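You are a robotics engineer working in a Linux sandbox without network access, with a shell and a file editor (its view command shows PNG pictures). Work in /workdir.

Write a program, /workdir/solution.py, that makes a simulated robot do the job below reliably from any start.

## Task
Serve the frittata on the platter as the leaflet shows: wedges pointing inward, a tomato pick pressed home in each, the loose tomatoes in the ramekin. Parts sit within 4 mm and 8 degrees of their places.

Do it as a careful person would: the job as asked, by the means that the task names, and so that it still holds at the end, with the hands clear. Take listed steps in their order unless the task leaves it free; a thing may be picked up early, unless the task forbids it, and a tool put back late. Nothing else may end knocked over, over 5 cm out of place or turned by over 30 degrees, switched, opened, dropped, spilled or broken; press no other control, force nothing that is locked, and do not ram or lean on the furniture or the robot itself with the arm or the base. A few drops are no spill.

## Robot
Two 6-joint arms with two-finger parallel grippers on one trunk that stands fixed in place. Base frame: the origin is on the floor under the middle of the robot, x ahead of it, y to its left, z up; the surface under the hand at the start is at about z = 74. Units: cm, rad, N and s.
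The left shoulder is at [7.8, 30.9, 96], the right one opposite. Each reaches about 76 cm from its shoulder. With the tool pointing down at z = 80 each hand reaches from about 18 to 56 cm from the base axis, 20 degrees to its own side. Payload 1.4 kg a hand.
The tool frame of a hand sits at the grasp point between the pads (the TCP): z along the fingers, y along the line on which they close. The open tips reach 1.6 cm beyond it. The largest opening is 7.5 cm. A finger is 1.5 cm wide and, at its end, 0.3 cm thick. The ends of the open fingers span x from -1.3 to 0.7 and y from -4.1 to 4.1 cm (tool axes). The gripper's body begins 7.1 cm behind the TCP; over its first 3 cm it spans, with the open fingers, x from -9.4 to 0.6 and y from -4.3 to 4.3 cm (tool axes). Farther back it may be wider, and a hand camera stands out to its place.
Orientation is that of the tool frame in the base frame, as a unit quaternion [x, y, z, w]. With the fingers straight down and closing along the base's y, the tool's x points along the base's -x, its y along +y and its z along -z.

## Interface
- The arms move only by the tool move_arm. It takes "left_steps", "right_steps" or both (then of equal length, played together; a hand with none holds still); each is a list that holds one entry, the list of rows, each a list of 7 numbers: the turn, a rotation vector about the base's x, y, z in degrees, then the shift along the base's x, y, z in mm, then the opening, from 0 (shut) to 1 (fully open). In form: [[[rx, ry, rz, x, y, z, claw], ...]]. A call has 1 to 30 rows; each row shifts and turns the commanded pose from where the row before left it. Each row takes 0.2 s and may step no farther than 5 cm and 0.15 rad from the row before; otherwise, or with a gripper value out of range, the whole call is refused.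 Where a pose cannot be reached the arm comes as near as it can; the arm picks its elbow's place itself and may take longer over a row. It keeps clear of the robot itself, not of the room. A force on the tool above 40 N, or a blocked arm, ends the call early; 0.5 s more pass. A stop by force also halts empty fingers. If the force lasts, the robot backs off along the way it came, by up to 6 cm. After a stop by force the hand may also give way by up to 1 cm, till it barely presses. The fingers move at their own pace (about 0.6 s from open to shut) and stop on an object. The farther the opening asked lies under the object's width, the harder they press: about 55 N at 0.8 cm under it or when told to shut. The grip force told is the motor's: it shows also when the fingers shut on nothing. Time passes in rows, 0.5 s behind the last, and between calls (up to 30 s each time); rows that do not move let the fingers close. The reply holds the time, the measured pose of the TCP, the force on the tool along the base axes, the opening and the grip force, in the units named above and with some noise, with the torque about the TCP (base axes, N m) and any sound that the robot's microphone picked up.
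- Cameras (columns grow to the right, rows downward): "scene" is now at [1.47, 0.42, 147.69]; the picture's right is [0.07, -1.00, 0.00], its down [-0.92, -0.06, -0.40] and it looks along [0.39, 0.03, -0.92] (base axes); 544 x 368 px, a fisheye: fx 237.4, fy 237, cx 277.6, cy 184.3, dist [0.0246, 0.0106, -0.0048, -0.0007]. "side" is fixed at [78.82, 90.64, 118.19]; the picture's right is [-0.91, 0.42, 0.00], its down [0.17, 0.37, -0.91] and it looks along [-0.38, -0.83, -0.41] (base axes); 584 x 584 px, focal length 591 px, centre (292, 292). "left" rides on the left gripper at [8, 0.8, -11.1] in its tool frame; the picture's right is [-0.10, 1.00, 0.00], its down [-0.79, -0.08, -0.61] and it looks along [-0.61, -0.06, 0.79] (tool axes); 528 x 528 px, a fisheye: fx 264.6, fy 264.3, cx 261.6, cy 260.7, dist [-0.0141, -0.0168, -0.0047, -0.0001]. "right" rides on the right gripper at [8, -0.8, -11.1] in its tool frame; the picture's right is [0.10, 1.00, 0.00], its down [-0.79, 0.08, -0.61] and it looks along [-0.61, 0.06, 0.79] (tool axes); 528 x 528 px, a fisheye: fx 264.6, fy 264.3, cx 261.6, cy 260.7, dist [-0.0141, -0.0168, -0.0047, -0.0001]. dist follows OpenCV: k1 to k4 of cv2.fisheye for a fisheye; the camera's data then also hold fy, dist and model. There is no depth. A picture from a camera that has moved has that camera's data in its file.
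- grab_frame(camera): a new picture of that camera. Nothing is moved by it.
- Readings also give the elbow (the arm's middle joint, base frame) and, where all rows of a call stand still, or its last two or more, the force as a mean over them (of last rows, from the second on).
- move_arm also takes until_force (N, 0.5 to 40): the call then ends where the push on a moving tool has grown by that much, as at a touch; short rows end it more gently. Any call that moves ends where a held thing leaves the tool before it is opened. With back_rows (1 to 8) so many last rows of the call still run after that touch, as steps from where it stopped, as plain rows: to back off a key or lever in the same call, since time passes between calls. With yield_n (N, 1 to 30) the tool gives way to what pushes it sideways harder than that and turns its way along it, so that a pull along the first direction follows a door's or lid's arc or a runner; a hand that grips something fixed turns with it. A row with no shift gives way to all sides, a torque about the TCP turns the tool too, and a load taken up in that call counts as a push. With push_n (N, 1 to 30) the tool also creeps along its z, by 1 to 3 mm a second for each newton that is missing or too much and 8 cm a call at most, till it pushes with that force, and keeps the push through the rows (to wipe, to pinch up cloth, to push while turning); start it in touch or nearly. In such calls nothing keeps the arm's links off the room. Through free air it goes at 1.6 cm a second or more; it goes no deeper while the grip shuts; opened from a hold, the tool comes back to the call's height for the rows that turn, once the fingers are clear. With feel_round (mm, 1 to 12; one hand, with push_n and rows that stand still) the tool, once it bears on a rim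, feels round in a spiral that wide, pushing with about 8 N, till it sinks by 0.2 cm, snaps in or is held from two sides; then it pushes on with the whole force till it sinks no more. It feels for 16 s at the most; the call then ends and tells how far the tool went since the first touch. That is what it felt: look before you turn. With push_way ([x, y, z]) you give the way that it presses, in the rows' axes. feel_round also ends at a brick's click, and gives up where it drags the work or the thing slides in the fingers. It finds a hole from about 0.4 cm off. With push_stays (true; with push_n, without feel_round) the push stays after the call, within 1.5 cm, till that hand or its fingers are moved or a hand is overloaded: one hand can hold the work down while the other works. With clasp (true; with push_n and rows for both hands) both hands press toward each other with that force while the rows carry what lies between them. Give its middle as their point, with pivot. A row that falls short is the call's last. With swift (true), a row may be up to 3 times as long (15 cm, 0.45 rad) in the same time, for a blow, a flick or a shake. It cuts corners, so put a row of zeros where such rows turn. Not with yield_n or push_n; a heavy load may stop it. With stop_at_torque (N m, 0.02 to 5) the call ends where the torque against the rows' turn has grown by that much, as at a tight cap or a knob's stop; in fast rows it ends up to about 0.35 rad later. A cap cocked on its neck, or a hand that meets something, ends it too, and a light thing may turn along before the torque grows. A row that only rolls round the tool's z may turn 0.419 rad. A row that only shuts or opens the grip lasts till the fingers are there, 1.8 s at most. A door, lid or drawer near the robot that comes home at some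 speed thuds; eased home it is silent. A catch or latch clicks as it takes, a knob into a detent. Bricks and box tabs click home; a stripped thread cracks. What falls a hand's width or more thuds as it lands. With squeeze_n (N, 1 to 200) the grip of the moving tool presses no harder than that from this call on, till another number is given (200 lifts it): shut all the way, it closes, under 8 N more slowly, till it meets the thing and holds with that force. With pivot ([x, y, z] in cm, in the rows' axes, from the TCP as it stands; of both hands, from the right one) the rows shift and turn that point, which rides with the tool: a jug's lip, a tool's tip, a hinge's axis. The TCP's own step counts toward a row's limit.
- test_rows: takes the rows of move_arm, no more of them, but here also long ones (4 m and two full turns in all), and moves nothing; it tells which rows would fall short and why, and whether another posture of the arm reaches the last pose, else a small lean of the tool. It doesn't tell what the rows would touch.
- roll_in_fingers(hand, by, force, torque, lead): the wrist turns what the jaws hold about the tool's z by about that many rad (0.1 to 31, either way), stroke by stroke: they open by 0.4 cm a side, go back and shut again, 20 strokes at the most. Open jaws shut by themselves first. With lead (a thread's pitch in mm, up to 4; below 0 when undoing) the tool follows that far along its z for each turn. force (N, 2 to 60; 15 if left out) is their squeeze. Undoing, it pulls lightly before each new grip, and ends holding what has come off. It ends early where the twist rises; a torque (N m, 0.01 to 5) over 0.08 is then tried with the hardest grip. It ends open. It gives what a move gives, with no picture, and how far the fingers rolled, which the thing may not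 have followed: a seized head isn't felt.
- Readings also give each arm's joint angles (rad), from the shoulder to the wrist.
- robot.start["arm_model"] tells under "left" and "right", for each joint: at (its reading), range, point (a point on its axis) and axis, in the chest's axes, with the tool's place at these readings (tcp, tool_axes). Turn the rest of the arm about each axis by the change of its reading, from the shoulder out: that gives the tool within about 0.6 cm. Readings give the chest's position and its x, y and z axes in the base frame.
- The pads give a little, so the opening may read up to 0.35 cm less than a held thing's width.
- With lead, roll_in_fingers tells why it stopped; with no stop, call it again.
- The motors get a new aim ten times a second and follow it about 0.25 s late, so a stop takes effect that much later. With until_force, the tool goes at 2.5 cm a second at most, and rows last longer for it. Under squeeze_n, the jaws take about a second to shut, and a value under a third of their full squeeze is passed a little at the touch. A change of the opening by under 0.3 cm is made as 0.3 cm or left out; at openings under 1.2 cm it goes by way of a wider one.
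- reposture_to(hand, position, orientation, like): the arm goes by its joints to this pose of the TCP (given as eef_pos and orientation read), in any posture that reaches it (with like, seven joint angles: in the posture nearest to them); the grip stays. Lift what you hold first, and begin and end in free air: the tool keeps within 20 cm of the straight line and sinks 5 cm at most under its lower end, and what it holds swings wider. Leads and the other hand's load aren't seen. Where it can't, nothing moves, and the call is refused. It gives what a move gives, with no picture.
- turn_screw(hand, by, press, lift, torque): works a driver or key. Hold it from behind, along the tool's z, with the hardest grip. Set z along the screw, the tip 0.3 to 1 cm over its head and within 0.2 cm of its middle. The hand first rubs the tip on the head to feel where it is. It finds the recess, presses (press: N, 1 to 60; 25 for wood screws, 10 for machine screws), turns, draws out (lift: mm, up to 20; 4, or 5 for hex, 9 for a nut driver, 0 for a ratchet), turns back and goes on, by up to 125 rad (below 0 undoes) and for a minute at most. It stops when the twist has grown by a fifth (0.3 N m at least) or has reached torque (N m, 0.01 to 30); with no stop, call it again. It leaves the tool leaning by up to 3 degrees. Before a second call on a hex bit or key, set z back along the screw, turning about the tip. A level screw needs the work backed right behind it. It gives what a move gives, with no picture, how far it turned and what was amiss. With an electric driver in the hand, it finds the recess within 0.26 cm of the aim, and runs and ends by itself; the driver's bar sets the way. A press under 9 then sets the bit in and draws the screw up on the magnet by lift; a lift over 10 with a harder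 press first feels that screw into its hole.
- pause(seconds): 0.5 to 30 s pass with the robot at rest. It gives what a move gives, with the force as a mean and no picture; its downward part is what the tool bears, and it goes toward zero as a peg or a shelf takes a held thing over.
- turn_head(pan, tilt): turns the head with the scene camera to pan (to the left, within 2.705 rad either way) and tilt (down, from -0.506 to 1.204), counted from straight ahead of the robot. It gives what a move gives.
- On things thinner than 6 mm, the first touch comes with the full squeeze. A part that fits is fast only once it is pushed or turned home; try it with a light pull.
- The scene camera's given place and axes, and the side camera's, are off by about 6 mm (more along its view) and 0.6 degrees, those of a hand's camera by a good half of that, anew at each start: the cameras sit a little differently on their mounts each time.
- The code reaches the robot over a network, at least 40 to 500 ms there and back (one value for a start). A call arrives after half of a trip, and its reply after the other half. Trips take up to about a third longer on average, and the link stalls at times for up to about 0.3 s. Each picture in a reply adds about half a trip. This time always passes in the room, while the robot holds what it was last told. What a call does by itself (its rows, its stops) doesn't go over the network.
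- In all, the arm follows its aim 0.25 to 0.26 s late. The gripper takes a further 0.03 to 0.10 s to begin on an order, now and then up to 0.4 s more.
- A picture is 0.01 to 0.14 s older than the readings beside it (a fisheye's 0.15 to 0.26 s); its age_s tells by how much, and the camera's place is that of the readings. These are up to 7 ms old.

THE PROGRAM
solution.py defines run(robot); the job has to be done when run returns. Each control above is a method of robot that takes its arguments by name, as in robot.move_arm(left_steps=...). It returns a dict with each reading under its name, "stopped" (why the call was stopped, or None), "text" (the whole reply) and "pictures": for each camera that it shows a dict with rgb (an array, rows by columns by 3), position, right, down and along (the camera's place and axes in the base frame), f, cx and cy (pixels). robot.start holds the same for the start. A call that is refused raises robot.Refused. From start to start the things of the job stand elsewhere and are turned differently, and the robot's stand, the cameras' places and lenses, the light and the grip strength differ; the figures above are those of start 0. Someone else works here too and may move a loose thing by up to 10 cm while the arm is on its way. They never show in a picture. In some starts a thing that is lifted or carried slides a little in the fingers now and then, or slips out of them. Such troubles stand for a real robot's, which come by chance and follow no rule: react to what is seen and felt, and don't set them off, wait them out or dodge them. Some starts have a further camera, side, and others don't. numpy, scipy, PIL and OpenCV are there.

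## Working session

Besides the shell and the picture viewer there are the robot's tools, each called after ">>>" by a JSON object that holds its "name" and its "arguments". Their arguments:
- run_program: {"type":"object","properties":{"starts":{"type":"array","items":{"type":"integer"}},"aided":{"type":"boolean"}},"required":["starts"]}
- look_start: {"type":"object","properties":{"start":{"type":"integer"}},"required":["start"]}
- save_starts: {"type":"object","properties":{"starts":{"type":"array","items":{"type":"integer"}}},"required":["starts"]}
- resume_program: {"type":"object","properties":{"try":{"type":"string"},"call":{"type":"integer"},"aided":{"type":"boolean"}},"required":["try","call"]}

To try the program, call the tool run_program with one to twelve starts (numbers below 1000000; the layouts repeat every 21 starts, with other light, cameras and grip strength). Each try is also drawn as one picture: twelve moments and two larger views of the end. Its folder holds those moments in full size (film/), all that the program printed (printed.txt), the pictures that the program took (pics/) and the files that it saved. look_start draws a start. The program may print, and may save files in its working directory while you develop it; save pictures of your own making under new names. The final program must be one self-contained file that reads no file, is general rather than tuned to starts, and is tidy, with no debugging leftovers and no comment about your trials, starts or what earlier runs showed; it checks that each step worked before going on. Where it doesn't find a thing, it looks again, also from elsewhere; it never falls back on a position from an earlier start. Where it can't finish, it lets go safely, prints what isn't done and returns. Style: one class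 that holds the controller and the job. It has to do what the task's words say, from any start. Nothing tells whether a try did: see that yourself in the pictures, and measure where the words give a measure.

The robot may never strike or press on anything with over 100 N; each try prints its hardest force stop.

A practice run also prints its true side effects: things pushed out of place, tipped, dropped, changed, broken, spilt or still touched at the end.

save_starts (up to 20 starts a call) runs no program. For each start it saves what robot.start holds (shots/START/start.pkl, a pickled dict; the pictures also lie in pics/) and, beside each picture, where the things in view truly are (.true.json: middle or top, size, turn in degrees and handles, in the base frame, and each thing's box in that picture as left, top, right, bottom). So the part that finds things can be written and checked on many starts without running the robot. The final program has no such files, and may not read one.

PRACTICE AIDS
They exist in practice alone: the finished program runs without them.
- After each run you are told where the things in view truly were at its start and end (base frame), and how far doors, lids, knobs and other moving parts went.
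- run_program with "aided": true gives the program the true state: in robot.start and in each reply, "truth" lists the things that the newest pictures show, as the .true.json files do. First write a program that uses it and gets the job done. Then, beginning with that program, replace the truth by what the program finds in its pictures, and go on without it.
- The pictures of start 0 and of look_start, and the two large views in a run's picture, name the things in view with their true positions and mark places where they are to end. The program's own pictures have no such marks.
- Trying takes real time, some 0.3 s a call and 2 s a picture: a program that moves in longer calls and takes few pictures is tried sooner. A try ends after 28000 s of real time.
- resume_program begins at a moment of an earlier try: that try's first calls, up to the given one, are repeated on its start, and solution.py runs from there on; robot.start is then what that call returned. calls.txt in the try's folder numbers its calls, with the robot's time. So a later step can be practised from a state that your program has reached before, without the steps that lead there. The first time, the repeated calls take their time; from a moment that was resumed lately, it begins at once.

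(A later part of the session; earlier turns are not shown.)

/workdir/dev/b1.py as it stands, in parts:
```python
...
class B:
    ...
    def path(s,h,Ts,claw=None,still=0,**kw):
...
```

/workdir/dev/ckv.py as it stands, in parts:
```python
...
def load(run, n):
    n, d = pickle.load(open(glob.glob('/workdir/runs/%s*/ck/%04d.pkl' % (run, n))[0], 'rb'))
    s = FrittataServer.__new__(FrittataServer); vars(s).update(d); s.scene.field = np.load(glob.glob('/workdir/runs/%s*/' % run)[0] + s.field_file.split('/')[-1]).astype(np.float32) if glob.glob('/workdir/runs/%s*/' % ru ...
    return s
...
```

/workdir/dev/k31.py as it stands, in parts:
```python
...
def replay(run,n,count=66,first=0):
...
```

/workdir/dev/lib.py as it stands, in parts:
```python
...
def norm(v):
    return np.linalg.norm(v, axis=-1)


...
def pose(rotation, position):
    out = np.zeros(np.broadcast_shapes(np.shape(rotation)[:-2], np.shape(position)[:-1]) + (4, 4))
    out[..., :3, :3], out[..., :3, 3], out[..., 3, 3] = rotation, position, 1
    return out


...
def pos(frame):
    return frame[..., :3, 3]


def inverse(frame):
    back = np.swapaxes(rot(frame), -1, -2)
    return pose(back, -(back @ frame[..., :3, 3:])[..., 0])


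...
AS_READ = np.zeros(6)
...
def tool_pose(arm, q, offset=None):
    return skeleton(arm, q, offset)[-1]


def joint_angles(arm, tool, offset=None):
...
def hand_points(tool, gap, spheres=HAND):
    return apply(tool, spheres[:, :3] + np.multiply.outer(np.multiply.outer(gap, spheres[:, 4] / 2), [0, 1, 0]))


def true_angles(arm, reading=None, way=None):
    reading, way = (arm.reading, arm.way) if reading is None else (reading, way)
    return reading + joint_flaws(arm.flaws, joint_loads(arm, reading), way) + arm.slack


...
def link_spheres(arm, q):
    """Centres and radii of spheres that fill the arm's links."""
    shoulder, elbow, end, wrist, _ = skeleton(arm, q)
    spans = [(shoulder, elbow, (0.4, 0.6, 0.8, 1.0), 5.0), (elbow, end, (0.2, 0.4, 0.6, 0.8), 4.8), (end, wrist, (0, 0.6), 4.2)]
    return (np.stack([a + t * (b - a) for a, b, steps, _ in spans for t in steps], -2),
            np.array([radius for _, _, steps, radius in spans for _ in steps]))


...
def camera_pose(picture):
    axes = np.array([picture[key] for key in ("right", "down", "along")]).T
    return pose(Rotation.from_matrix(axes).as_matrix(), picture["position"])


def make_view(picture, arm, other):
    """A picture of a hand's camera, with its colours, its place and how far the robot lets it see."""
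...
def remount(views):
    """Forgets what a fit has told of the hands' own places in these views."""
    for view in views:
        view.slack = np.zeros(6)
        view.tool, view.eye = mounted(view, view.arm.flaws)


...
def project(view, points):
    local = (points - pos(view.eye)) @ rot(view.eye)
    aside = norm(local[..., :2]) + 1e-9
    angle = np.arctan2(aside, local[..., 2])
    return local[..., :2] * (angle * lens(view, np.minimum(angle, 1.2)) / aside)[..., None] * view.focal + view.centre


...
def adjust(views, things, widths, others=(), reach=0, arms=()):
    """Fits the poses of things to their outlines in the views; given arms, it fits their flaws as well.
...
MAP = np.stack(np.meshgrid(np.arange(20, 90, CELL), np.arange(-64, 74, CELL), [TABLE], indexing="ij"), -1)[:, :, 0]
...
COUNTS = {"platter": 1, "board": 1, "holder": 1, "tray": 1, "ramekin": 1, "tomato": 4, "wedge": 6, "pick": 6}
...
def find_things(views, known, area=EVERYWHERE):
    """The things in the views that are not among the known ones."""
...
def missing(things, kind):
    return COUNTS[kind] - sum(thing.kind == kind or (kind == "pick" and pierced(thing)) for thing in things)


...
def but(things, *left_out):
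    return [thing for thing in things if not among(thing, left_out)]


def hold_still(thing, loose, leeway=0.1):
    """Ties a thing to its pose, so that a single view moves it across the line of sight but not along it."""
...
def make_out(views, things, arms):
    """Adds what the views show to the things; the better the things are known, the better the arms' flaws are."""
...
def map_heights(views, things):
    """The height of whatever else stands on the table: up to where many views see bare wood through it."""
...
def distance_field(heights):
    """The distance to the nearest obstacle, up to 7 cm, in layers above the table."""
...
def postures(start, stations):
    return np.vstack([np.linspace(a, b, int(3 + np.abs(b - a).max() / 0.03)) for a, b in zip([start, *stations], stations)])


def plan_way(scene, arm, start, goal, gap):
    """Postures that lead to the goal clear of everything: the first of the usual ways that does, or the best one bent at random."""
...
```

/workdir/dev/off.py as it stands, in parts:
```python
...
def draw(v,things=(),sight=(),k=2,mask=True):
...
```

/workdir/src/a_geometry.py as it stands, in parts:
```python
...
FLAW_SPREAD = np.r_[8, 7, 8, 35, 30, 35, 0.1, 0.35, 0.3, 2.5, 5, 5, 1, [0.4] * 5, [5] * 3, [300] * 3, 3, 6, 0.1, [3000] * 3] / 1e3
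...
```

View /workdir/runs/078_start219/film.png

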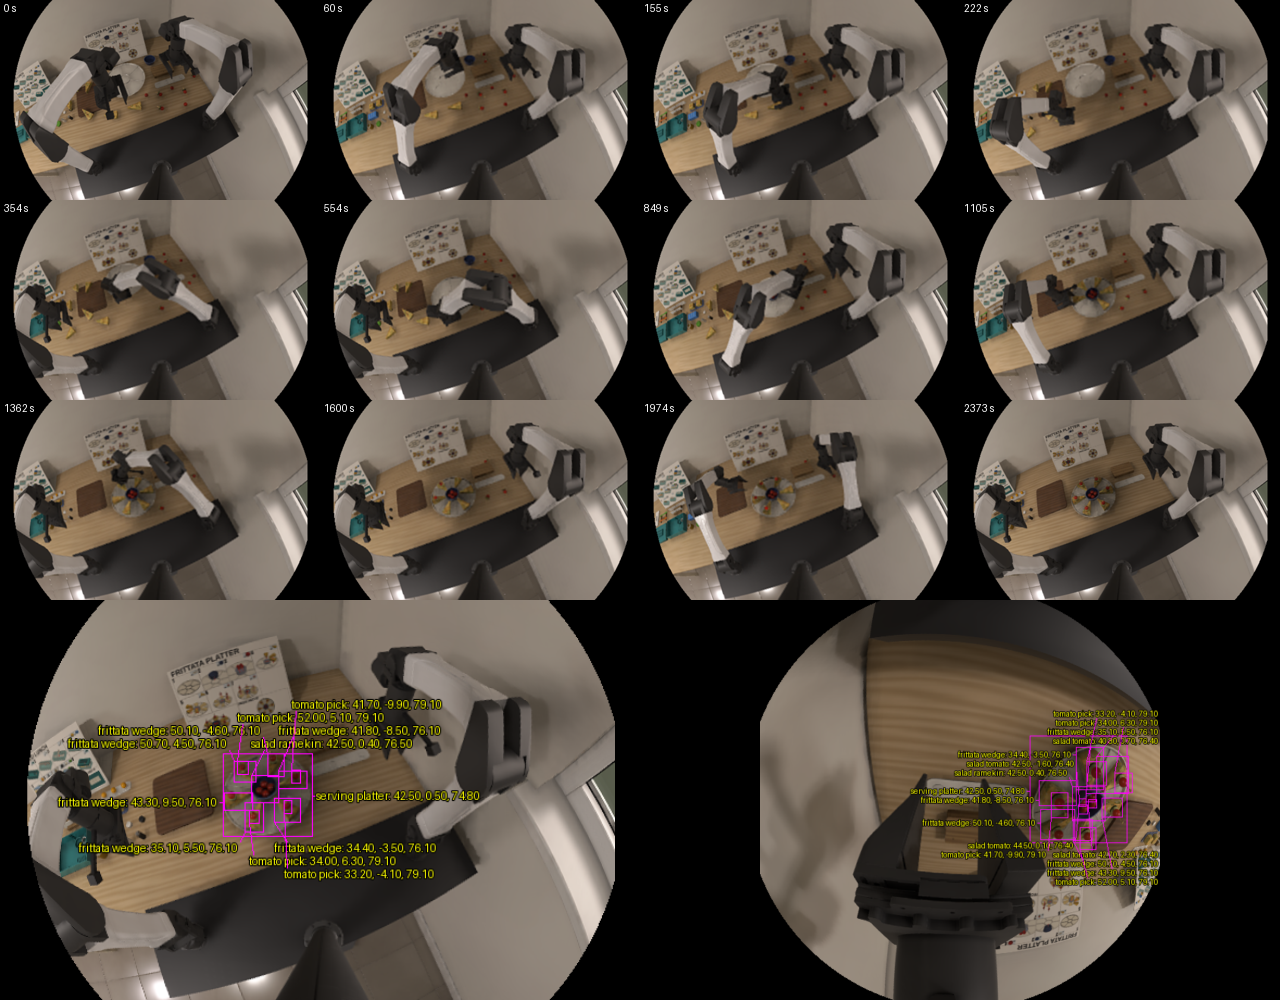

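```bash
cd /workdir; cat src/c_room.py
```

```text
# ---------------------------------------------------------------- obstacles

TALL = 30.0
BODY_MIDDLE, BODY_HALF = np.array([0.0, 0.0, 80.0]), np.array([18.0, 46.5, 9.0])


def unknown_heights():
    """What is taken for granted before the survey: the room above the middle of the table is free."""
    return np.where((MAP[..., 0] > 72) | (MAP[..., 1] < -43.5), TALL, 8.0)


def strangeness(view, things):
    """For each pixel, from 0 to 1: how unlike wood its colour is, and the same with dark patches counted in."""
    yellow, red, light = np.moveaxis(view.colour - view.arm.table, -1, 0)
    coloured = np.max([-yellow / 0.14, -red / 0.07, (yellow - np.maximum(red, 0)) / 0.2, red / 0.35], 0)
    dark = cv2.morphologyEx(light, cv2.MORPH_BLACKHAT, np.ones((35, 35))) / 0.4
    known = np.zeros(light.shape, np.uint8)
    for part, frame in parts_of(things):
        cv2.fillPoly(known, [np.int32(project(view, apply(frame, outline(part, apply(inverse(frame), pos(view.eye)))[0])))], 1)
    return np.clip(2 * np.dstack([coloured, np.maximum(coloured, dark)]) - 1.3, 0, 1) * (1 - cv2.dilate(known, np.ones((5, 5))))[..., None]


def map_heights(views, things):
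    """The height of whatever else stands on the table: up to where many views see bare wood through it."""
    heights, left = np.zeros(MAP.shape[:2] + (2,)), np.ones(MAP.shape[:2], bool)
    for part, frame in parts_of(things):
        spots = (apply(frame, part.points) - MAP[0, 0])[:, 1::-1] / CELL
        left &= cv2.fillConvexPoly(np.zeros(left.shape), cv2.convexHull(np.int32(spots.round())), 1) == 0
    left = np.dstack([ndimage.binary_erosion(left, iterations=2, border_value=1)] * 2)
    blockers = parts_of(thing for thing in things if thing.kind in ("ramekin", "wedge"))
    images = [strangeness(view, things) for view in views]
    for level in np.r_[0.8:8:0.8, 9:TALL:2]:
        cells = left[..., 1].copy()
        points, covered, total, weights = MAP[cells] + level * UP, 0, 0, 1e-4
        for view, image in zip(views, images):
            pixels, seen = in_sight(view, points, blockers)
            weight = (seen / norm(points - pos(view.eye)))[:, None]
            total, weights = total + weight * sample(image, pixels), weights + weight
            covered += in_sight(view, points)[1][:, None]
        left[cells] &= np.where(covered > 1, total > 0.6 * weights, unknown_heights()[cells][:, None] > level)
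        left = ndimage.binary_opening(left, np.ones((2, 2, 1)))
        heights[left] = level + (0.8 if level < 8 else 2)
    # The robot's own body shows behind the map's near edge. What is merely dark and flat is a shadow.
    heights[:10] = heights[10]
    return np.where(heights[..., 1] > 3.5, heights[..., 1], heights[..., 0])


def distance_field(heights):
    """The distance to the nearest obstacle, up to 7 cm, in layers above the table."""
    flat = np.array([cv2.distanceTransform((heights <= z).astype(np.uint8), cv2.DIST_L2, 5) for z in np.arange(0, TALL, CELL)])
    flat = np.clip((flat - 1) * CELL, -CELL, 7)
    field = flat.copy()
    for i in range(1, int(7 / CELL)):
        field[i:] = np.minimum(field[i:], np.hypot(flat[:-i], (i - 0.5) * CELL))
    return np.moveaxis(field, 0, -1)


def room_around(scene, points, radii=0.0):
    """The distance from points or spheres to the mapped obstacles, the robot's body, the things and the table.

    The table's top is known best of all, so it counts as a little farther off than it is.
    """
    flat = points.reshape(-1, 3)
    room = ndimage.map_coordinates(scene.field, ((flat - MAP[0, 0]) / CELL).T, order=1, mode="nearest")
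    room = np.minimum(room, (np.abs(flat - BODY_MIDDLE) - BODY_HALF).max(1) - 1.5)
    low = np.flatnonzero(flat[:, 2] < TABLE + 13)
    for thing in scene.things:
        span = max(norm(part.middle) + part.size for part in thing.parts) + 4
        near = low[norm(flat[low] - pos(thing.pose)) < span]
        room[near] = np.minimum(room[near], distance_to(thing, flat[near]))
    return np.minimum(room.reshape(points.shape[:-1]) - radii, np.maximum(2 * (points[..., 2] - radii - TABLE) + 0.1, -1))


def clearance(scene, arm, q, gap, load=None):
    """For each posture, the least room around the hand, the links and the points of a load, given in the tool's frame.

    The other arm counts as parked.
    """
    tools, (links, radii) = tool_pose(arm, q), link_spheres(arm, q)
    points, radii = [hand_points(tools, gap), links], np.r_[HAND[:, 3], radii]
    if load is not None:
        points, radii = points + [apply(tools, load)], np.r_[radii, np.zeros(len(load))]
    return np.minimum(room_around(scene, np.concatenate(points, -2), radii).min(-1), apart(arm_spheres(arm, q), arm.rival) - 6.5)


def apart(spheres, other_spheres):
    (mine, my_radii), (theirs, their_radii) = spheres, other_spheres
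    return (norm(mine[..., :, None, :] - theirs[..., None, :, :]) - my_radii[:, None] - their_radii).min((-1, -2))
```

>>> {"name": "save_starts", "arguments": {"starts": [214,219,221]}}

```text
shots/214: start.pkl, pics/000_scene.true.json, pics/000_right.true.json, pics/000_left.true.json, pics/000_side.true.json
shots/219: start.pkl, pics/000_scene.true.json, pics/000_right.true.json, pics/000_left.true.json, pics/000_side.true.json
shots/221: start.pkl, pics/000_scene.true.json, pics/000_right.true.json, pics/000_left.true.json, pics/000_side.true.json
```

```bash
cd /workdir; python - <<'EOF'
import glob,json,os,numpy as np,cv2
ims=[cv2.imread(f'runs/078_start221/pics/{n}_right.png') for n in (1129,1138,1171,1173,1175,1177)]
cv2.imwrite('v/s221.png',np.vstack([np.hstack(ims[:3]),np.hstack(ims[3:])]))
def lst(n):
    calls=[l.split() for l in open(f'runs/078_start{n}/calls.txt')]
    fs=sorted((f for f in glob.glob(f'runs/078_start{n}/pics/*.json') if '/000_' not in f),key=lambda f:int(os.path.basename(f).split('_')[0]))
    k=0;p=0;out=[]
    for c in calls:
        t=float(c[1])
        if c[3]=='grab_frame':
            P=json.load(open(fs[k])); out.append('[%s %s %s]\n'%(c[0],os.path.basename(fs[k])[:-9],','.join('%.0f'%x for x in P['position']))); k+=1
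        else: out.append('%.1f'%(t-p))
        p=t
    return out
print(' '.join(lst(219)[100:]).replace('\n',''))
EOF
```

```text
2.6 2.7 2.6 1.0 2.6 [106 131_r 30,-30,90] 8.8 1.2 0.8 1.1 [111 137_r 29,-24,89] 2.9 2.6 0.8 [115 141_r 29,-24,85] 2.9 6.8 1.8 [119 146_r 41,-29,89] 3.0 2.6 2.6 2.8 2.7 1.0 2.6 [127 155_r 40,-28,89] 7.6 4.6 [130 158_r 42,-7,92] 2.9 2.6 2.6 2.6 2.8 2.5 0.8 2.7 2.6 2.8 2.6 2.6 2.6 3.2 1.6 1.0 1.0 2.6 [149 180_r 28,-8,92] 3.9 [151 182_r 30,-5,92] 2.5 5.4 2.2 2.8 [156 187_ 27,45,102] 5.2 [158 190_ 29,9,90] 5.7 [160 192_ 39,6,103] 3.8 [162 194_ 35,18,101] 5.2 [164 196_ 47,29,94] 3.4 [166 198_ 42,42,105] 3.5 [168 201_ 39,50,98] 4.2 [170 203_ 17,50,95] 6.5 [172 205_ 37,35,92] 5.4 [174 207_ 51,42,103] 5.2 [176 209_ 46,8,104] 5.9 3.3 [179 213_r 21,-36,105] 4.7 [181 215_r 28,-15,92] 5.4 [183 217_r 32,7,93] 4.3 [185 219_r 27,-18,100] 4.1 [187 221_r 45,-27,95] 3.7 [189 224_r 48,-33,97] 5.6 [191 226_r 53,-24,91] 4.2 [193 228_r 29,-9,98] 4.7 [195 230_r 46,-36,104] 3.4 [197 232_r 50,-26,100] 4.3 [199 234_r 29,-37,100] 4.0 27.2 [202 239_r 38,-8,92] 2.9 2.7 1.7 0.8 2.6 2.6 2.6 2.7 2.6 2.6 2.6 1.2 1.0 2.6 [217 255_r 26,-8,92] 5.9 1.0 0.8 1.1 [222 260_r 57,-31,88] 2.9 2.6 2.6 1.0 1.3 0.8 [229 267_r 58,-31,84] 2.9 5.5 [232 271_r 34,-10,89] 2.9 [234 273_r 34,-10,86] 2.8 2.7 1.0 2.6 4.5 [240 279_r 39,-2,91] 4.5 [242 281_r 48,-8,89] 5.8 1.0 0.9 1.0 [247 286_r 32,-34,89] 2.9 2.6 2.6 2.6 2.6 1.0 [254 294_r 32,-34,85] 2.9 6.0 [257 297_r 41,-11,87] 3.5 [259 299_r 41,-11,85] 2.8 2.7 2.6 1.0 2.6 [265 306_r 41,-11,87] 5.6 1.0 0.8 1.0 [270 311_r 27,-36,91] 3.0 2.6 1.0 [274 315_r 26,-36,87] 2.9 7.9 [277 318_r 41,-12,92] 3.5 [279 320_r 41,-12,89] 2.9 2.6 2.6 1.0 2.7 [285 327_r 42,-12,92] 6.3 1.0 0.8 1.6 [290 332_r 46,-44,88] 2.9 2.6 2.6 1.1 [295 337_r 46,-43,83] 2.8 5.8 [298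 341_r 31,-0,93] 3.3 [300 343_r 31,-0,90] 2.8 2.7 1.0 2.7 [305 348_r 31,-0,93] 5.9 1.3 0.8 1.0 [310 353_r 29,-32,90] 2.8 2.7 1.0 [314 357_r 29,-32,85] 2.8 5.8 [317 360_r 31,-0,88] 3.2 [319 363_r 31,-1,85] 2.8 2.7 2.6 2.7 2.6 2.6 1.1 2.6 [328 372_r 31,-1,88] 6.1 [330 374_ 54,35,87] 2.8 2.7 2.6 2.6 2.6 1.8 0.8 1.3 0.9 [340 385_ 54,34,83] 2.8 5.3 6.7 3.2 [345 390_ 44,0,87] 2.9 [347 392_ 43,1,84] 2.9 2.7 2.7 1.0 2.7 6.8 [354 400_ 45,-5,93] 4.8 [356 402_ 53,4,90] 7.1 [358 404_ 37,32,86] 2.8 2.7 1.6 0.8 1.3 0.8 [365 411_ 37,32,82] 2.9 6.7 3.2 [369 415_ 44,-2,87] 2.9 [371 417_ 44,-1,85] 3.0 2.6 2.7 2.6 2.6 1.0 2.6 4.8 [380 427_ 41,-6,94] 3.6 [382 429_ 49,-2,92] 9.4 6.2 [385 432_ 31,30,93] 3.0 2.6 2.6 2.4 0.8 1.4 0.8 [393 440_ 31,30,89] 2.8 6.8 4.2 [397 445_ 59,7,95] 2.8 [399 447_ 58,7,92] 2.9 2.6 2.8 2.6 2.7 1.0 2.6 3.1 [408 456_ 48,7,97] 3.0 [410 458_ 55,13,91] 8.3 1.6 [413 461_ 32,54,92] 2.9 2.6 1.6 0.8 1.3 0.9 [420 469_ 32,55,87] 2.8 6.7 1.8 [424 473_ 37,-4,93] 2.9 [426 475_ 38,-4,90] 2.9 2.7 2.6 1.0 2.6 3.1 [433 482_ 39,-0,93] 4.6 [435 484_ 26,-2,91] 7.6 1.5 [438 487_ 43,47,90] 2.9 2.6 2.7 0.8 1.3 0.8 [445 495_ 43,47,86] 2.8 6.7 3.5 [449 499_ 40,-1,88] 2.8 [451 501_ 39,-2,85] 2.9 2.6 2.6 1.1 2.6 3.3 [458 508_ 42,9,94] 4.0 [460 510_ 37,17,90] 6.1 [462 512_ 42,8,94] 2.9 2.6 1.8 0.8 1.3 0.8 [469 520_ 42,8,90] 3.0 2.6 [472 523_ 41,8,92] 2.9 2.6 2.6 2.7 1.0 2.6 2.9 [480 531_ 41,9,95] 4.4 [482 533_ 37,17,90] 7.7 [484 535_ 56,38,84] 2.8 2.7 2.6 2.6 2.4 0.8 1.3 0.8 [493 544_ 56,38,80] 3.0 7.7 6.0 [497 549_ 37,45,84] 3.5 2.6 2.6 1.0 2.8 3.7 [504 556_ 32,51,94] 4.4 [506 558_ 21,54,91] 3.5 [508 560_ 29,41,91] 9.1 3.8 [511 563_ 25,64,90] 2.8 2.6 1.8 0.8 1.4 0.8 [518 571_ 24,64,86] 2.8 6.7 3.0 [522 575_ 23,15,91] 2.9 [524 577_ 23,15,88] 2.9 2.6 2.6 2.7 2.6 1.0 2.6 4.3 [533 586_ 34,6,93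] 3.4 [535 588_ 30,15,90] 7.4 1.0 0.8 1.0 [540 593_r 27,-13,91] 2.9 2.6 2.6 1.0 [545 598_r 27,-13,87] 2.9 5.0 6.7 0.8 6.7 2.2 [552 606_r 38,-14,100] [553 607_ 36,9,101] 3.3 5.3 2.8 1.0 0.8 [559 613_r 38,-14,101] [560 614_ 36,9,98] 7.6 2.8 4.1 [564 618_r 52,-9,90] 2.9 [566 620_r 51,-10,87] 3.0 2.6 2.6 1.9 1.8 1.8 1.6 [574 628_r 51,-9,83] 2.9 2.6 2.6 2.7 2.8 1.1 2.7 5.3 [583 638_r 50,-2,92] 3.7 [585 640_r 40,4,94] 8.7 6.7 2.4 1.0 0.8 1.0 [592 647_r 64,-30,94] 2.9 2.6 2.6 2.6 1.0 [598 653_r 65,-31,90] 2.8 6.9 3.4 6.7 2.4 [604 660_r 38,-18,98] [605 661_ 37,5,97] 3.4 5.3 2.8 0.8 0.8 [611 667_r 38,-17,98] [612 668_ 37,5,95] 7.7 2.8 3.9 [616 672_r 43,-4,89] 2.9 [618 674_r 43,-4,86] 3.0 2.7 2.8 2.6 2.8 2.6 1.8 1.9 1.8 1.4 [629 685_r 43,-4,83] 2.9 2.6 1.1 2.6 6.7 1.4 [636 692_r 42,6,93] 3.6 [638 695_r 50,1,90] 17.3 4.6 6.6 1.0 1.2 0.9 1.0 [646 703_ 37,-8,88] 2.8 2.6 2.7 2.6 1.0 [652 709_ 37,-7,84] 2.9 7.5 6.6 1.8 [657 714_ 26,-10,87] 3.0 2.7 2.6 2.6 1.0 2.7 [664 721_ 26,-10,87] 7.4 1.0 4.7 1.0 0.8 1.0 [671 729_r 26,-14,91] 2.9 2.7 2.6 2.6 1.0 [677 735_r 26,-14,87] 3.0 6.9 6.7 2.4 [682 740_r 37,-20,97] [683 741_ 37,3,99] 3.5 5.3 2.9 1.0 0.8 [689 747_r 37,-19,97] [690 748_ 37,3,94] 7.7 2.6 3.5 [694 752_r 47,-19,91] 3.0 [696 754_r 47,-19,87] 3.1 2.6 2.6 2.6 1.9 1.9 1.8 1.4 [705 764_r 47,-19,84] 3.1 2.6 1.1 2.6 6.8 1.2 [712 771_r 47,-7,93] 4.4 [714 773_r 54,-14,90] 16.4 4.0 1.6 0.8 1.0 [720 779_r 32,-33,94] 2.9 2.6 1.0 [724 783_r 32,-33,90] 2.9 6.8 1.2 [728 787_r 35,-36,94] 3.0 2.7 2.6 2.6 1.2 2.6 [735 794_r 35,-36,94] 8.1 6.6 2.4 1.0 0.8 1.2 [742 802_r 32,-28,90] 2.9 2.8 1.0 [746 806_r 32,-28,85] 2.8 6.9 1.2 6.6 2.2 [752 812_r 38,-14,101] [753 813_ 36,9,102] 3.4 5.2 2.8 1.1 0.8 [759 819_r 38,-14,101] [760 820_ 36,9,98] 7.7 2.6 4.3 [764 824_r 37,-7,91] 3.0 [766 826_r 37,-7,88] 3.0 2.7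 2.6 2.6 1.8 1.8 1.8 1.2 [775 835_r 37,-7,85] 3.1 2.6 2.6 2.6 2.6 1.0 2.7 6.1 [784 845_r 39,2,92] 4.6 [786 847_r 27,3,91] 8.0 2.6 6.7 1.8 [791 852_ 39,-1,86] 2.9 2.7 2.6 2.6 2.6 2.2 0.8 1.4 0.8 [801 862_ 39,-0,82] 3.0 2.6 [804 865_ 39,0,83] 3.0 2.6 2.6 2.7 2.6 1.0 2.7 6.7 [813 874_ 45,5,93] 3.6 [815 876_ 48,16,94] 11.9 1.5 0.8 1.3 [820 882_r 38,-44,94] 2.8 2.6 2.7 1.0 0.8 1.0 [827 889_r 38,-44,89] 2.8 6.6 [830 892_r 34,-41,94] 3.0 2.6 2.6 2.7 1.0 2.7 [837 899_r 33,-41,94] 8.2 7.2 1.2 0.8 1.3 [843 905_r 33,-28,88] 2.9 2.6 2.6 1.1 [848 910_r 33,-29,84] 2.8 5.7 6.7 6.6 2.4 [854 916_r 37,-20,97] [855 917_ 37,3,99] 3.3 5.2 2.9 0.9 0.8 [861 924_r 37,-20,97] [862 925_ 37,3,95] 7.7 2.6 4.7 [866 929_r 41,-25,87] 3.1 [868 931_r 41,-25,83] 3.1 2.6 2.8 2.6 1.8 1.8 1.9 1.1 [877 940_r 41,-25,81] 3.1 2.7 2.6 2.6 2.6 1.1 2.6 6.7 1.0 [887 950_r 43,-9,93] 4.7 [889 952_r 36,-17,90] 13.8 [891 954_r 57,-33,91] 3.0 [893 956_r 59,-41,90] 13.8 3.4 [896 959_r 49,-27,89] 2.8 2.7 2.6 2.6 3.6 2.7 2.6 1.0 1.0 3.9 [907 971_r 57,-30,95] 3.6 [909 973_r 60,-19,92] 6.8 4.0 [912 976_r 61,-42,91] 3.5 1.0 0.8 1.4 [917 981_r 62,-40,91] 2.8 2.7 2.6 2.6 2.8 1.0 [924 988_r 63,-39,86] 2.9 7.0 1.3 6.7 2.4 [930 994_r 36,-16,100] [931 995_ 35,7,100] 3.5 5.3 2.8 1.0 0.8 [937 1001_r 36,-16,100] [938 1002_ 35,7,97] 7.7 2.6 5.1 [942 1006_r 36,-18,89] 3.1 [944 1008_r 36,-18,85] 3.1 2.6 2.6 2.6 2.7 2.7 1.8 1.8 1.8 1.2 [955 1020_r 36,-18,83] 3.1 2.6 2.6 1.0 2.6 6.2 [962 1027_r 36,-9,93] 6.9 2.0 [965 1030_r 29,-1,92] 5.3 [967 1032_r 39,3,91] 7.1 1.0 [970 1035_r 42,-9,88] 5.3 [972 1037_r 47,-3,90] 7.9 2.6
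```

View /workdir/v/s221.png

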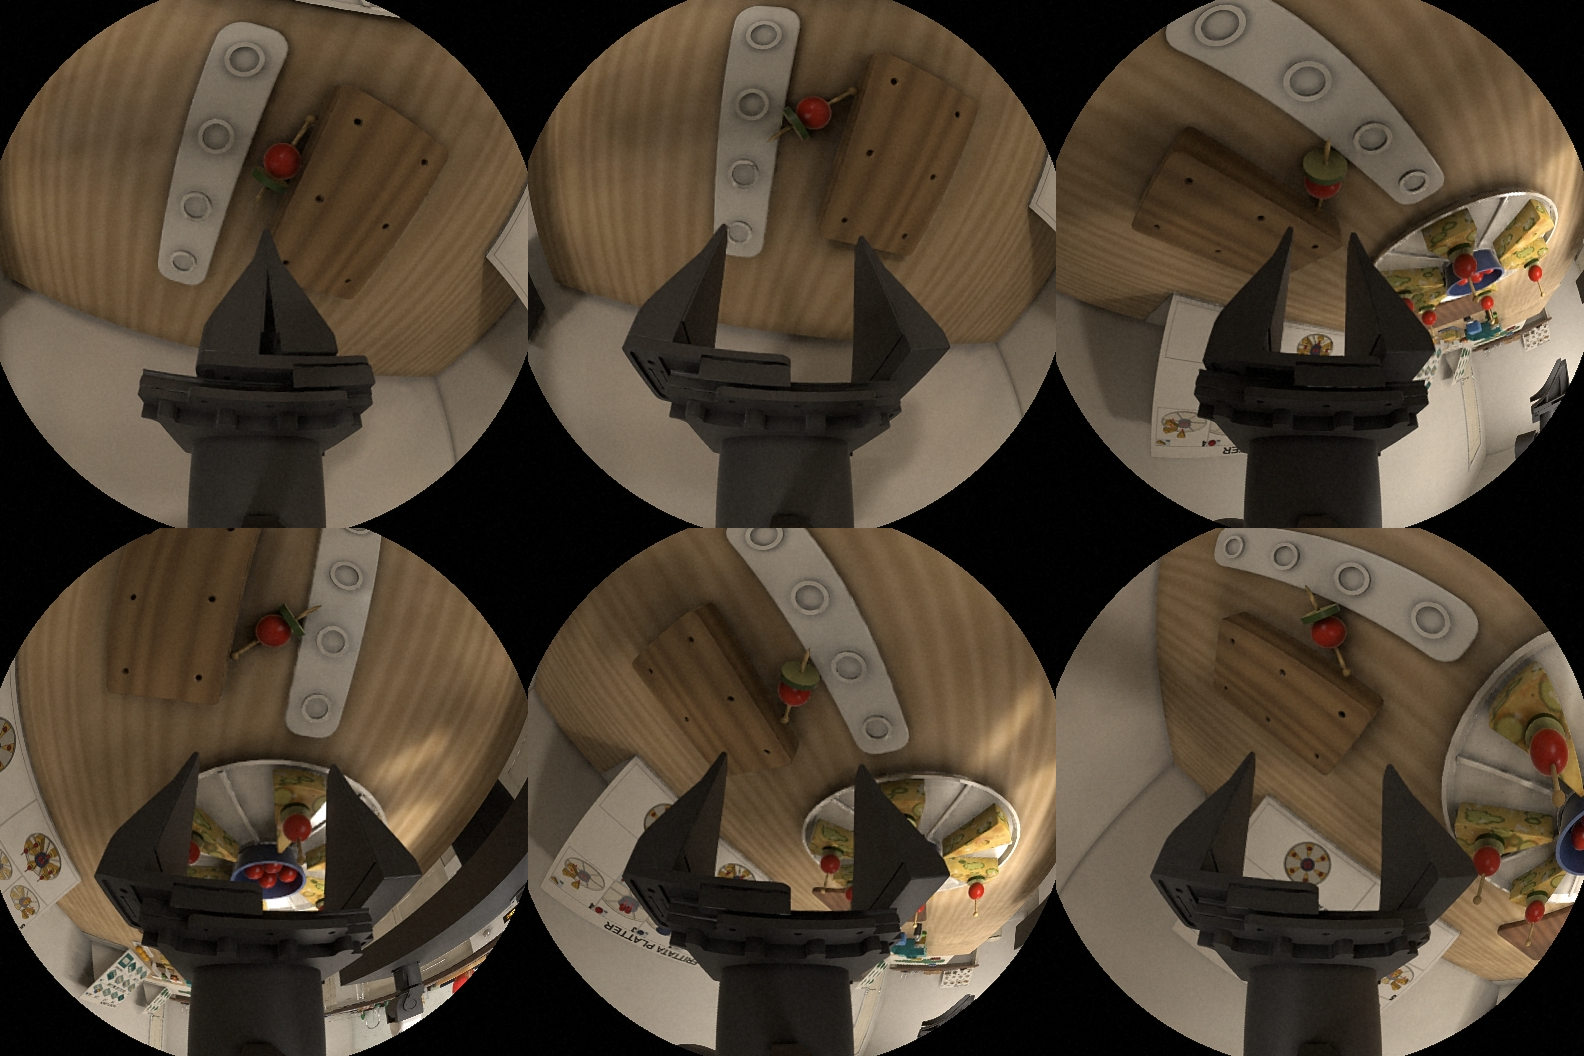

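```bash
cd /workdir; grep -n "def viewpoint" -A32 src/d_plan.py; grep -n "def plan_way" -A45 src/d_plan.py; grep -n "def link_spheres" -A16 src/a_geometry.py; grep -n "def arm_spheres" -A10 src/a_geometry.py
```

```text
406:def viewpoint(scene, arm, point, earlier=(), wanted=UP, distances=(6, 10)):
407-    """A posture from which the hand's camera looks at a point, from another side than the earlier views did."""
408-    yaw, bank, tilt, aside, ahead = grid(heading(point - arm.base) + deg(np.arange(-100, 101, 20)), deg([-30, -15, 0, 15, 30]),
409-                                         deg(np.arange(-30, 46, 15)), [2.5, 7], distances)
410-    tools = placed(tool_rotation(yaw, bank, tilt), np.c_[aside, 0 * aside, ahead], point)
411-    q, sights = joint_angles(arm, tools), unit(pos(tools @ arm.seat) - point)
412-    costs = 4 * (1 - sights @ wanted) + 0.3 * np.abs(q - arm.reading).max(1) + 0.05 * ahead + strain(arm, q)
413-    costs[pos(tools)[:, 2] - point[2] < 0.6 * distances[0]] = np.inf
414-    for view in earlier:
415-        costs += 3 * np.exp(-(norm(sights - unit(pos(view.eye) - point)) / 0.45) ** 2)
416-    between = np.stack(grid([0.0, -2], [-2, 0, 2], [1.5, -1]), -1)
417-    best, _ = cheapest(costs, lambda k: crowding(clearance(scene, arm, q[k], FULL_GAP, between) - 1.2))
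418-    if best is None:
419-        raise RuntimeError("no place to look from")
420-    return q[best]
421-
422-
423-def in_place(things, platter, thing):
424-    """Whether a thing is where the leaflet shows it; a wedge is set anew for less than would undo that."""
425-    served = [other for other in things if other.home]
426-    if thing.kind == "tomato":
427-        spots = [apply(inverse(other.pose), pos(thing.pose)) for other in served if other.kind == "ramekin"]
428-        return any(norm(spot[:2]) < 2.8 and spot[2] < 2.6 for spot in spots)
429-    if thing.kind == "pick":
430-        return False
431-    # The ramekin is centred by its ring as soon as it stands on the floor, and a bare wedge is trued up when it is pierced.
432-    places, tolerance = ramekin_places(platter).frames, 0.45
433-    if thing.kind == "wedge":
434-        places, tolerance = slots(platter), (0.2 if pierced(thing) else 0.26) + 0.015 * thing.tries + 0.06 * thing.home
435-    errors = np.array([twist_to(place, thing.pose) for place in places])
436-    return bool(((norm(errors[:, 3:5]) < tolerance) & (np.abs(errors[:, 5]) < 0.4) & (norm(errors[:, :3]) < deg(6))).any())
437-
438-
379:def plan_way(scene, arm, start, goal, gap):
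380-    """Postures that lead to the goal clear of everything: the first of the usual ways that does, or the best one bent at random."""
381-    load, random, ends = load_points(arm), np.random.default_rng(), np.array([start, goal])
382-    at_ends, room = clearance(scene, arm, ends, gap, load) - 0.15, min(-0.15, joint_room(arm, ends).min() - 0.02)
383-
384-    def lack(stations, wanted=2.0, slope=0.3):
385-        """By how much each posture falls short of the wanted clearance, which is less near a crowded end."""
386-        path = postures(start, stations)
387-        needed = (at_ends + slope * norm(pos(tool_pose(arm, path))[:, None] - pos(tool_pose(arm, ends)))).min(1).clip(None, wanted)
388-        return np.maximum(needed - clearance(scene, arm, path, gap, load), 0) + 10 * np.maximum(room - joint_room(arm, path), 0)
389-
390-    ways = []
391-    for stations in detours(arm, start, goal):
392-        ways.append((norm(lack(stations)), stations))
393-        if ways[-1][0] == 0:
394-            return stations
395-    least, best = min((way for way in ways if len(way[1]) == 4), key=lambda way: way[0])
396-    for _ in range(400):
397-        bend = random.normal(0, random.choice([0.05, 0.15]), (4, 6)) * random.integers(0, 2, (4, 1)) * [[1], [1], [1], [0]]
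398-        least, best = min((least, best), (norm(lack(best + bend)), best + bend), key=lambda way: way[0])
399-        if least < 0.2:
400-            break
401-    if lack(best, 0.8, 0.05).max() > 0.1:
402-        raise RuntimeError("no free way for the %s arm" % arm.name)
403-    return best
404-
405-
406-def viewpoint(scene, arm, point, earlier=(), wanted=UP, distances=(6, 10)):
407-    """A posture from which the hand's camera looks at a point, from another side than the earlier views did."""
408-    yaw, bank, tilt, aside, ahead = grid(heading(point - arm.base) + deg(np.arange(-100, 101, 20)), deg([-30, -15, 0, 15, 30]),
409-                                         deg(np.arange(-30, 46, 15)), [2.5, 7], distances)
410-    tools = placed(tool_rotation(yaw, bank, tilt), np.c_[aside, 0 * aside, ahead], point)
411-    q, sights = joint_angles(arm, tools), unit(pos(tools @ arm.seat) - point)
412-    costs = 4 * (1 - sights @ wanted) + 0.3 * np.abs(q - arm.reading).max(1) + 0.05 * ahead + strain(arm, q)
413-    costs[pos(tools)[:, 2] - point[2] < 0.6 * distances[0]] = np.inf
414-    for view in earlier:
415-        costs += 3 * np.exp(-(norm(sights - unit(pos(view.eye) - point)) / 0.45) ** 2)
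416-    between = np.stack(grid([0.0, -2], [-2, 0, 2], [1.5, -1]), -1)
417-    best, _ = cheapest(costs, lambda k: crowding(clearance(scene, arm, q[k], FULL_GAP, between) - 1.2))
418-    if best is None:
419-        raise RuntimeError("no place to look from")
420-    return q[best]
421-
422-
423-def in_place(things, platter, thing):
424-    """Whether a thing is where the leaflet shows it; a wedge is set anew for less than would undo that."""
383:def link_spheres(arm, q):
384-    """Centres and radii of spheres that fill the arm's links."""
385-    shoulder, elbow, end, wrist, _ = skeleton(arm, q)
386-    spans = [(shoulder, elbow, (0.4, 0.6, 0.8, 1.0), 5.0), (elbow, end, (0.2, 0.4, 0.6, 0.8), 4.8), (end, wrist, (0, 0.6), 4.2)]
387-    return (np.stack([a + t * (b - a) for a, b, steps, _ in spans for t in steps], -2),
388-            np.array([radius for _, _, steps, radius in spans for _ in steps]))
389-
390-
391-def arm_spheres(arm, q):
392-    """A coarse hull of a whole arm, to keep the two arms apart."""
393-    links, radii = link_spheres(arm, q)
394-    hand = [[-4.4, 0, -14], [-4.2, 0, -7], [-1, 0, -1], [7, 0, -12]]
395-    return np.concatenate([links, apply(tool_pose(arm, q), hand)], -2), np.r_[radii, 5, 7.5, 5, 4]
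396-
397-
398-def distance_to(thing, points):
399-    """Signed distance from points to a thing, good up to a few cm."""
391:def arm_spheres(arm, q):
392-    """A coarse hull of a whole arm, to keep the two arms apart."""
393-    links, radii = link_spheres(arm, q)
394-    hand = [[-4.4, 0, -14], [-4.2, 0, -7], [-1, 0, -1], [7, 0, -12]]
395-    return np.concatenate([links, apply(tool_pose(arm, q), hand)], -2), np.r_[radii, 5, 7.5, 5, 4]
396-
397-
398-def distance_to(thing, points):
399-    """Signed distance from points to a thing, good up to a few cm."""
400-    local = apply(inverse(thing.pose), points)
401-    if thing.kind in SECTIONS:
```

```bash
cd /workdir/dev; cat > k34.py <<'EOF'
from k31 import *
n=int(sys.argv[1])
S,views,T=replay('078',n,22); things=S.scene.things; make_out(views,things,S.arms)
for arm in S.arms: arm.flaw_mean, arm.flaw_hold = arm.flaws, 1e6 * np.diag(FLAW_SPREAD ** -2)
S.platter=things[0]; H=map_heights(views,things); S.scene.field=distance_field(H)
print({k:missing(things,k) for k in COUNTS})
S.robot=None
pickle.dump((S,H),open(f'/tmp/S{n}.pkl','wb'))
cv2.imwrite(f'/workdir/v/h{n}.png',cv2.resize(cv2.applyColorMap(np.uint8(np.clip(H*8,0,255))[::-1,::-1],cv2.COLORMAP_JET),None,fx=3,fy=3,interpolation=0))
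EOF
(OMP_NUM_THREADS=1 python k34.py 219 > /tmp/o1.txt 2>&1 &) ; OMP_NUM_THREADS=1 python k34.py 221 > /tmp/o2.txt 2>&1; sleep 3; cat /tmp/o1.txt /tmp/o2.txt; cd ..; grep -n "def detours" -A22 src/d_plan.py; grep -n "def plan_grasp" -A42 src/d_plan.py; grep -n "def has_shifted" -A8 src/*.py; grep -n "def skeleton" -A14 src/a_geometry.py
```

```text
{'platter': 0, 'board': 0, 'holder': 0, 'tray': 0, 'ramekin': 0, 'tomato': 0, 'wedge': 0, 'pick': 0}
{'platter': 0, 'board': 0, 'holder': 0, 'tray': 0, 'ramekin': 0, 'tomato': 0, 'wedge': 0, 'pick': 0}
363:def detours(arm, start, goal):
364-    """Lists of postures that end at the goal: the direct way first, then higher ones and ones nearer to the robot."""
365-    def lifted(q, up, back):
366-        return joint_angles(arm, shifted(tool_pose(arm, q), up * UP - back * polar(q[0])))
367-
368-    yield [goal]
369-    for up, back in ((3, 0), (6, 0), (6, 6), (12, 4), (16, 14)):
370-        yield [lifted((start + goal) / 2, up, back), goal]
371-        yield [lifted(start, up, back), lifted(goal, up, back), goal]
372-        yield [lifted(start, up, back), lifted((start + goal) / 2, up + 3, back + 8), lifted(goal, up, back), goal]
373-
374-
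375-def postures(start, stations):
376-    return np.vstack([np.linspace(a, b, int(3 + np.abs(b - a).max() / 0.03)) for a, b in zip([start, *stations], stations)])
377-
378-
379-def plan_way(scene, arm, start, goal, gap):
380-    """Postures that lead to the goal clear of everything: the first of the usual ways that does, or the best one bent at random."""
381-    load, random, ends = load_points(arm), np.random.default_rng(), np.array([start, goal])
382-    at_ends, room = clearance(scene, arm, ends, gap, load) - 0.15, min(-0.15, joint_room(arm, ends).min() - 0.02)
383-
384-    def lack(stations, wanted=2.0, slope=0.3):
385-        """By how much each posture falls short of the wanted clearance, which is less near a crowded end."""
128:def plan_grasp(scene, arm, thing, places=None, limit=np.inf):
129-    """The best grasp from which the thing can go to one of the places; with none given, a pick is to be pivoted."""
130-    options = grasps(thing)
131-    costs = options.costs + entry_strain(arm, options.tools)
132-    able = costs < limit
133-    tools, gaps, costs = options.tools[able], options.gaps[able], costs[able]
134-    holds, ends = inverse(thing.pose) @ tools, tools.copy()
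135-    if places:
136-        onward = np.full(len(tools), np.inf)
137-        for frame, cost in zip(places.frames, places.costs):
138-            totals = cost + strain(arm, joint_angles(arm, frame @ holds))
139-            ends[totals < onward], onward = frame @ holds[totals < onward], np.minimum(onward, totals)
140-        costs = costs + onward
141-    elif thing.kind == "pick":
142-        held = inverse(holds)
143-        costs[(tip_angle(held) < deg(40)) | (tip_angle(held) > MOST_TIP_ANGLE - deg(8)) | (np.abs(held[:, 1, 2]) > 0.3) | (norm(pos(held) - PAD) > 0.45)] = np.inf
144-
145-    def surcharge(k):
146-        extra = crowding(entry_room(scene, arm, tools[k], gaps[k]))
147-        if thing.kind != "wedge":
148-            # The fingers are shut once above the grasp.
149-            extra += crowding(room_around(scene, hand_points(backed(tools[k], HOVER), 0.0, FINGER_ENDS)).min(-1) + 0.4)
150-        if places and places.firm:
151-            free = np.isfinite(extra)
152-            extra[free] += crowding(entry_room(without(scene, thing), arm, ends[k[free]], gaps[k[free]]) + 0.1)
153-        return extra
154-
155-    best, cost = cheapest(np.where(costs < limit, costs, np.inf), surcharge)
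156-    return None if cost >= limit else Record(arm=arm, thing=thing, tool=tools[best], gap=gaps[best], width=options.widths[able][best], cost=cost)
157-
158-
159-def choice(frames, costs=0.0, firm=True):
160-    """Places to which a thing may go; if they are not firm, there are more of their kind."""
161-    return Record(frames=frames, costs=costs + np.zeros(len(frames)), firm=firm)
162-
163-
164-def plan_release(scene, arm, places):
165-    """The best of the places for what the hand holds, and how wide to open there."""
166-    place, spare = grid(np.arange(len(places.frames)), [1.8, 1.2, 0.7])
167-    tools = places.frames[place] @ inverse(arm.held)
168-    costs = places.costs[place] + entry_strain(arm, tools) + 0.5 * (1.8 - spare) ** 2
169-    costs += 0.7 * np.abs(joint_angles(arm, shifted(tools, HOVER * UP)) - arm.reading).max(1)
170-    best, cost = cheapest(costs, lambda k: crowding(entry_room(scene, arm, tools[k], arm.gap + spare[k]) + 0.1))
src/d_plan.py:122:def has_shifted(thing, before):
src/d_plan.py-123-    """Whether a thing lies so differently that a grasp does not fit any more; a pick's lean does not matter."""
src/d_plan.py-124-    tilt = 5 * (thing.kind != "pick")
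src/d_plan.py-125-    return norm(twist_to(before, thing.pose) * [tilt, tilt, 5, 1, 1, 1]) > 1.2
src/d_plan.py-126-
src/d_plan.py-127-
src/d_plan.py-128-def plan_grasp(scene, arm, thing, places=None, limit=np.inf):
src/d_plan.py-129-    """The best grasp from which the thing can go to one of the places; with none given, a pick is to be pivoted."""
src/d_plan.py-130-    options = grasps(thing)
189:def skeleton(arm, q, offset=None):
190-    """Shoulder, elbow, end of the forearm, wrist and the tool's pose."""
191-    outward, pitch = polar(q[..., 0]), np.cumsum(q[..., 1:4], -1)
192-    base, joints = footing(arm, offset), [arm.links[0] * outward]
193-    for i in range(3):
194-        along = np.sin(pitch[..., i, None]) * outward + np.cos(pitch[..., i, None]) * UP
195-        joints.append(joints[-1] + arm.links[i + 1] * along)
196-    rotation = (about(2, q[..., 0]) @ about(1, pitch[..., 2] - np.pi) @ about(0, q[..., 4])
197-                @ about(2, q[..., 5]) @ DOWNWARD)
198-    return (*apply(base, joints), base @ pose(rotation, joints[-1] + rotation @ arm.tcp))
199-
200-
201-def tool_pose(arm, q, offset=None):
202-    return skeleton(arm, q, offset)[-1]
203-
```

View /workdir/v/h219.png

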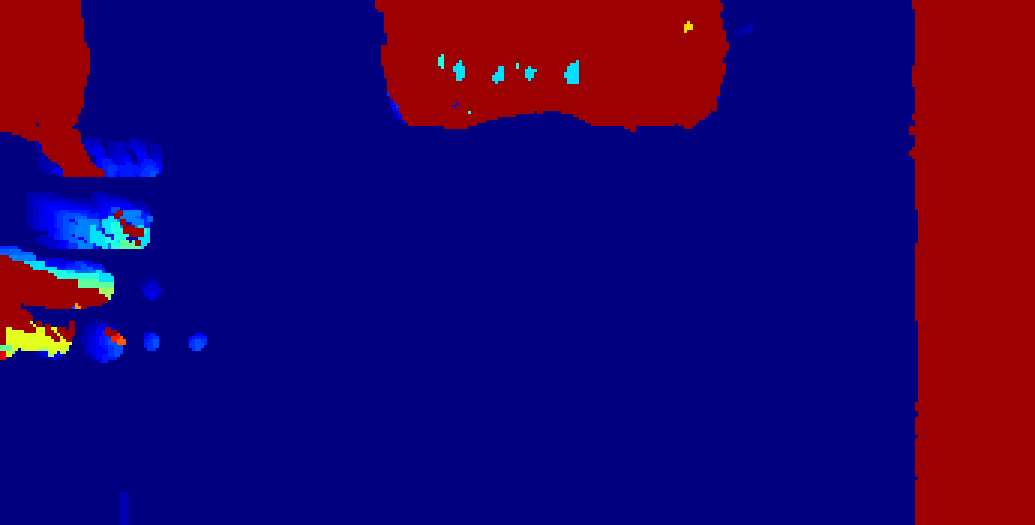

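```bash
cd /workdir/dev; cat > k35.py <<'EOF'
from k31 import *
import re
n=219; S,H=pickle.load(open(f'/tmp/S{n}.pkl','rb')); arm=S.right
print('wall',[round(MAP[0,np.argmax(H[i]<20),1],1) for i in (10,30,50,80)])
fs=sorted((f for f in glob.glob(f'/workdir/runs/078_start{n}/pics/*right.json') if '/000_' not in f),key=lambda f:int(os.path.basename(f).split('_')[0]))
S.scene.things=[]; prev=None
for f in fs:
    pic=json.load(open(f)); q=joint_angles(arm,camera_pose(pic)@inverse(arm.seat),AS_READ); q=true_angles(arm,q,np.zeros(6))
    if prev is not None and int(os.path.basename(f).split('_')[0])>235:
        try: st=plan_way(S.scene,arm,prev,q,5.0)
        except RuntimeError: st=[q]
        P=postures(prev,st); c,r=link_spheres(arm,P); y=(c[...,1]-r); z=c[...,2]-r
        if y.min()<-44.5 or z[:,4:].min()<80: print(os.path.basename(f),len(st),'ymin %.1f at %.2f sphere %d'%(y.min(),y.min(1).argmin()/len(P),y.min(0).argmin()),c[y.min(1).argmin(),y.min(0).argmin()].round(),'zmin %.1f'%z[:,4:].min(),'dq',(q-prev).round(1),'hand y %.1f'%(hand_points(tool_pose(arm,P),5.0)[...,1].min()))
    prev=q
EOF
cat > k36.py <<'EOF'
from k31 import *
n=221; S,H=pickle.load(open(f'/tmp/S{n}.pkl','rb')); arm=S.right
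def V(k,gap):
    f=f'/workdir/runs/078_start{n}/pics/{k}_right.json'; pic=json.load(open(f)); pic['rgb']=cv2.imread(f[:-4]+'png')[...,::-1].copy(); arm.gap=gap; arm.way=np.zeros(6)
    return make_view(pic,arm,S.left)
S.scene.things=[t for t in S.scene.things if t.kind in ('holder','tray','board')]
vs=[V(k,7.5) for k in (1173,1175,1177)]; area=norm(MAP-[47,-18,75])<12
found=[t for t in find_things(vs,S.scene.things,area) if t.kind=='pick']; p=found[0]; print(pos(p.pose),p.pose[:3,2],p.match,p.due)
S.scene.things.append(p); P0=p.pose; v=V(1182,3.6); ims=[]
def crop(v,t):
    im=draw(v,[t],k=4,mask=False); x,y=np.int32(project(v,pos(P0))*4); return np.pad(im,((250,250),(250,250),(0,0)))[y:y+500,x:x+500]
ims+=[crop(vs[0],p),crop(vs[1],p),crop(v,p)]
adjust([v],[hold_still(p,True,.03)],(5,2.5),but(S.scene.things,p),30); print('loose',pos(p.pose),p.pose[:3,2],p.match,p.due); ims.append(crop(v,p))
adjust([v],[hold_still(t,t is p,.03) for t in S.scene.things],(4,2,1.2),arms=[arm]); print('joint',pos(p.pose),p.pose[:3,2],p.match,p.due); ims.append(crop(v,p))
p.pose=P0; remount([v])
adjust([v],[hold_still(t,False,.03) for t in S.scene.things],(4,2,1.2),arms=[arm]); print('still',pos(p.pose),p.pose[:3,2],p.match,p.due); ims.append(crop(v,p))
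cv2.imwrite('/workdir/v/p221.png',np.vstack([np.hstack(ims[:3]),np.hstack(ims[3:])]))
EOF
(OMP_NUM_THREADS=1 python k35.py > /tmp/o1.txt 2>&1 &) ; OMP_NUM_THREADS=1 python k36.py; sleep 8; cat /tmp/o1.txt
```

```text
wall [np.float64(-48.0), np.float64(-48.0), np.float64(-48.4), np.float64(-48.0)]
332_right.json 1 ymin -46.4 at 0.97 sphere 9 [ 54. -42. 101.] zmin 96.5 dq [-0.9  0.1 -0.1 -0.3 -0.  -0.5] hand y -47.6
337_right.json 4 ymin -46.4 at 0.00 sphere 9 [ 54. -42. 101.] zmin 91.8 dq [ 0.   0.1  0.  -0.1  0.  -0. ] hand y -47.6
341_right.json 1 ymin -45.9 at 0.00 sphere 9 [ 54. -42.  96.] zmin 91.8 dq [ 0.9 -0.2  0.   0.4 -0.2 -0.9] hand y -47.1
647_right.json 1 ymin -45.1 at 0.99 sphere 9 [ 57. -41.  95.] zmin 90.8 dq [-1.3  0.1 -0.  -0.2  0.9 -2.9] hand y -44.4
653_right.json 1 ymin -45.9 at 0.88 sphere 9 [ 58. -42.  90.] zmin 86.3 dq [-0.   0.2 -0.1 -0.   0.   0. ] hand y -45.1
660_right.json 1 ymin -45.9 at 0.00 sphere 9 [ 58. -42.  90.] zmin 86.3 dq [ 0.7 -0.7  0.5  0.4 -0.4  2.2] hand y -45.1
971_right.json 1 ymin -46.1 at 0.96 sphere 9 [ 54. -42.  99.] zmin 93.9 dq [-0.   0.3 -0.6  0.6  0.2 -0.3] hand y -45.3
973_right.json 1 ymin -46.1 at 0.00 sphere 9 [ 54. -42.  99.] zmin 94.8 dq [ 0.3 -0.  -0.1  0.2 -0.6 -0.3] hand y -45.3
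Traceback (most recent call last):
  File "/workdir/dev/k36.py", line 8, in <module>
    found=[t for t in find_things(vs,S.scene.things,area) if t.kind=='pick']; p=found[0]; print(pos(p.pose),p.pose[:3,2],p.match,p.due)
                                                                                ~~~~~^^^
IndexError: list index out of range
```

View /workdir/v/p221.png

```text
The path /workdir/v/p221.png does not exist. Please provide a valid path.
```

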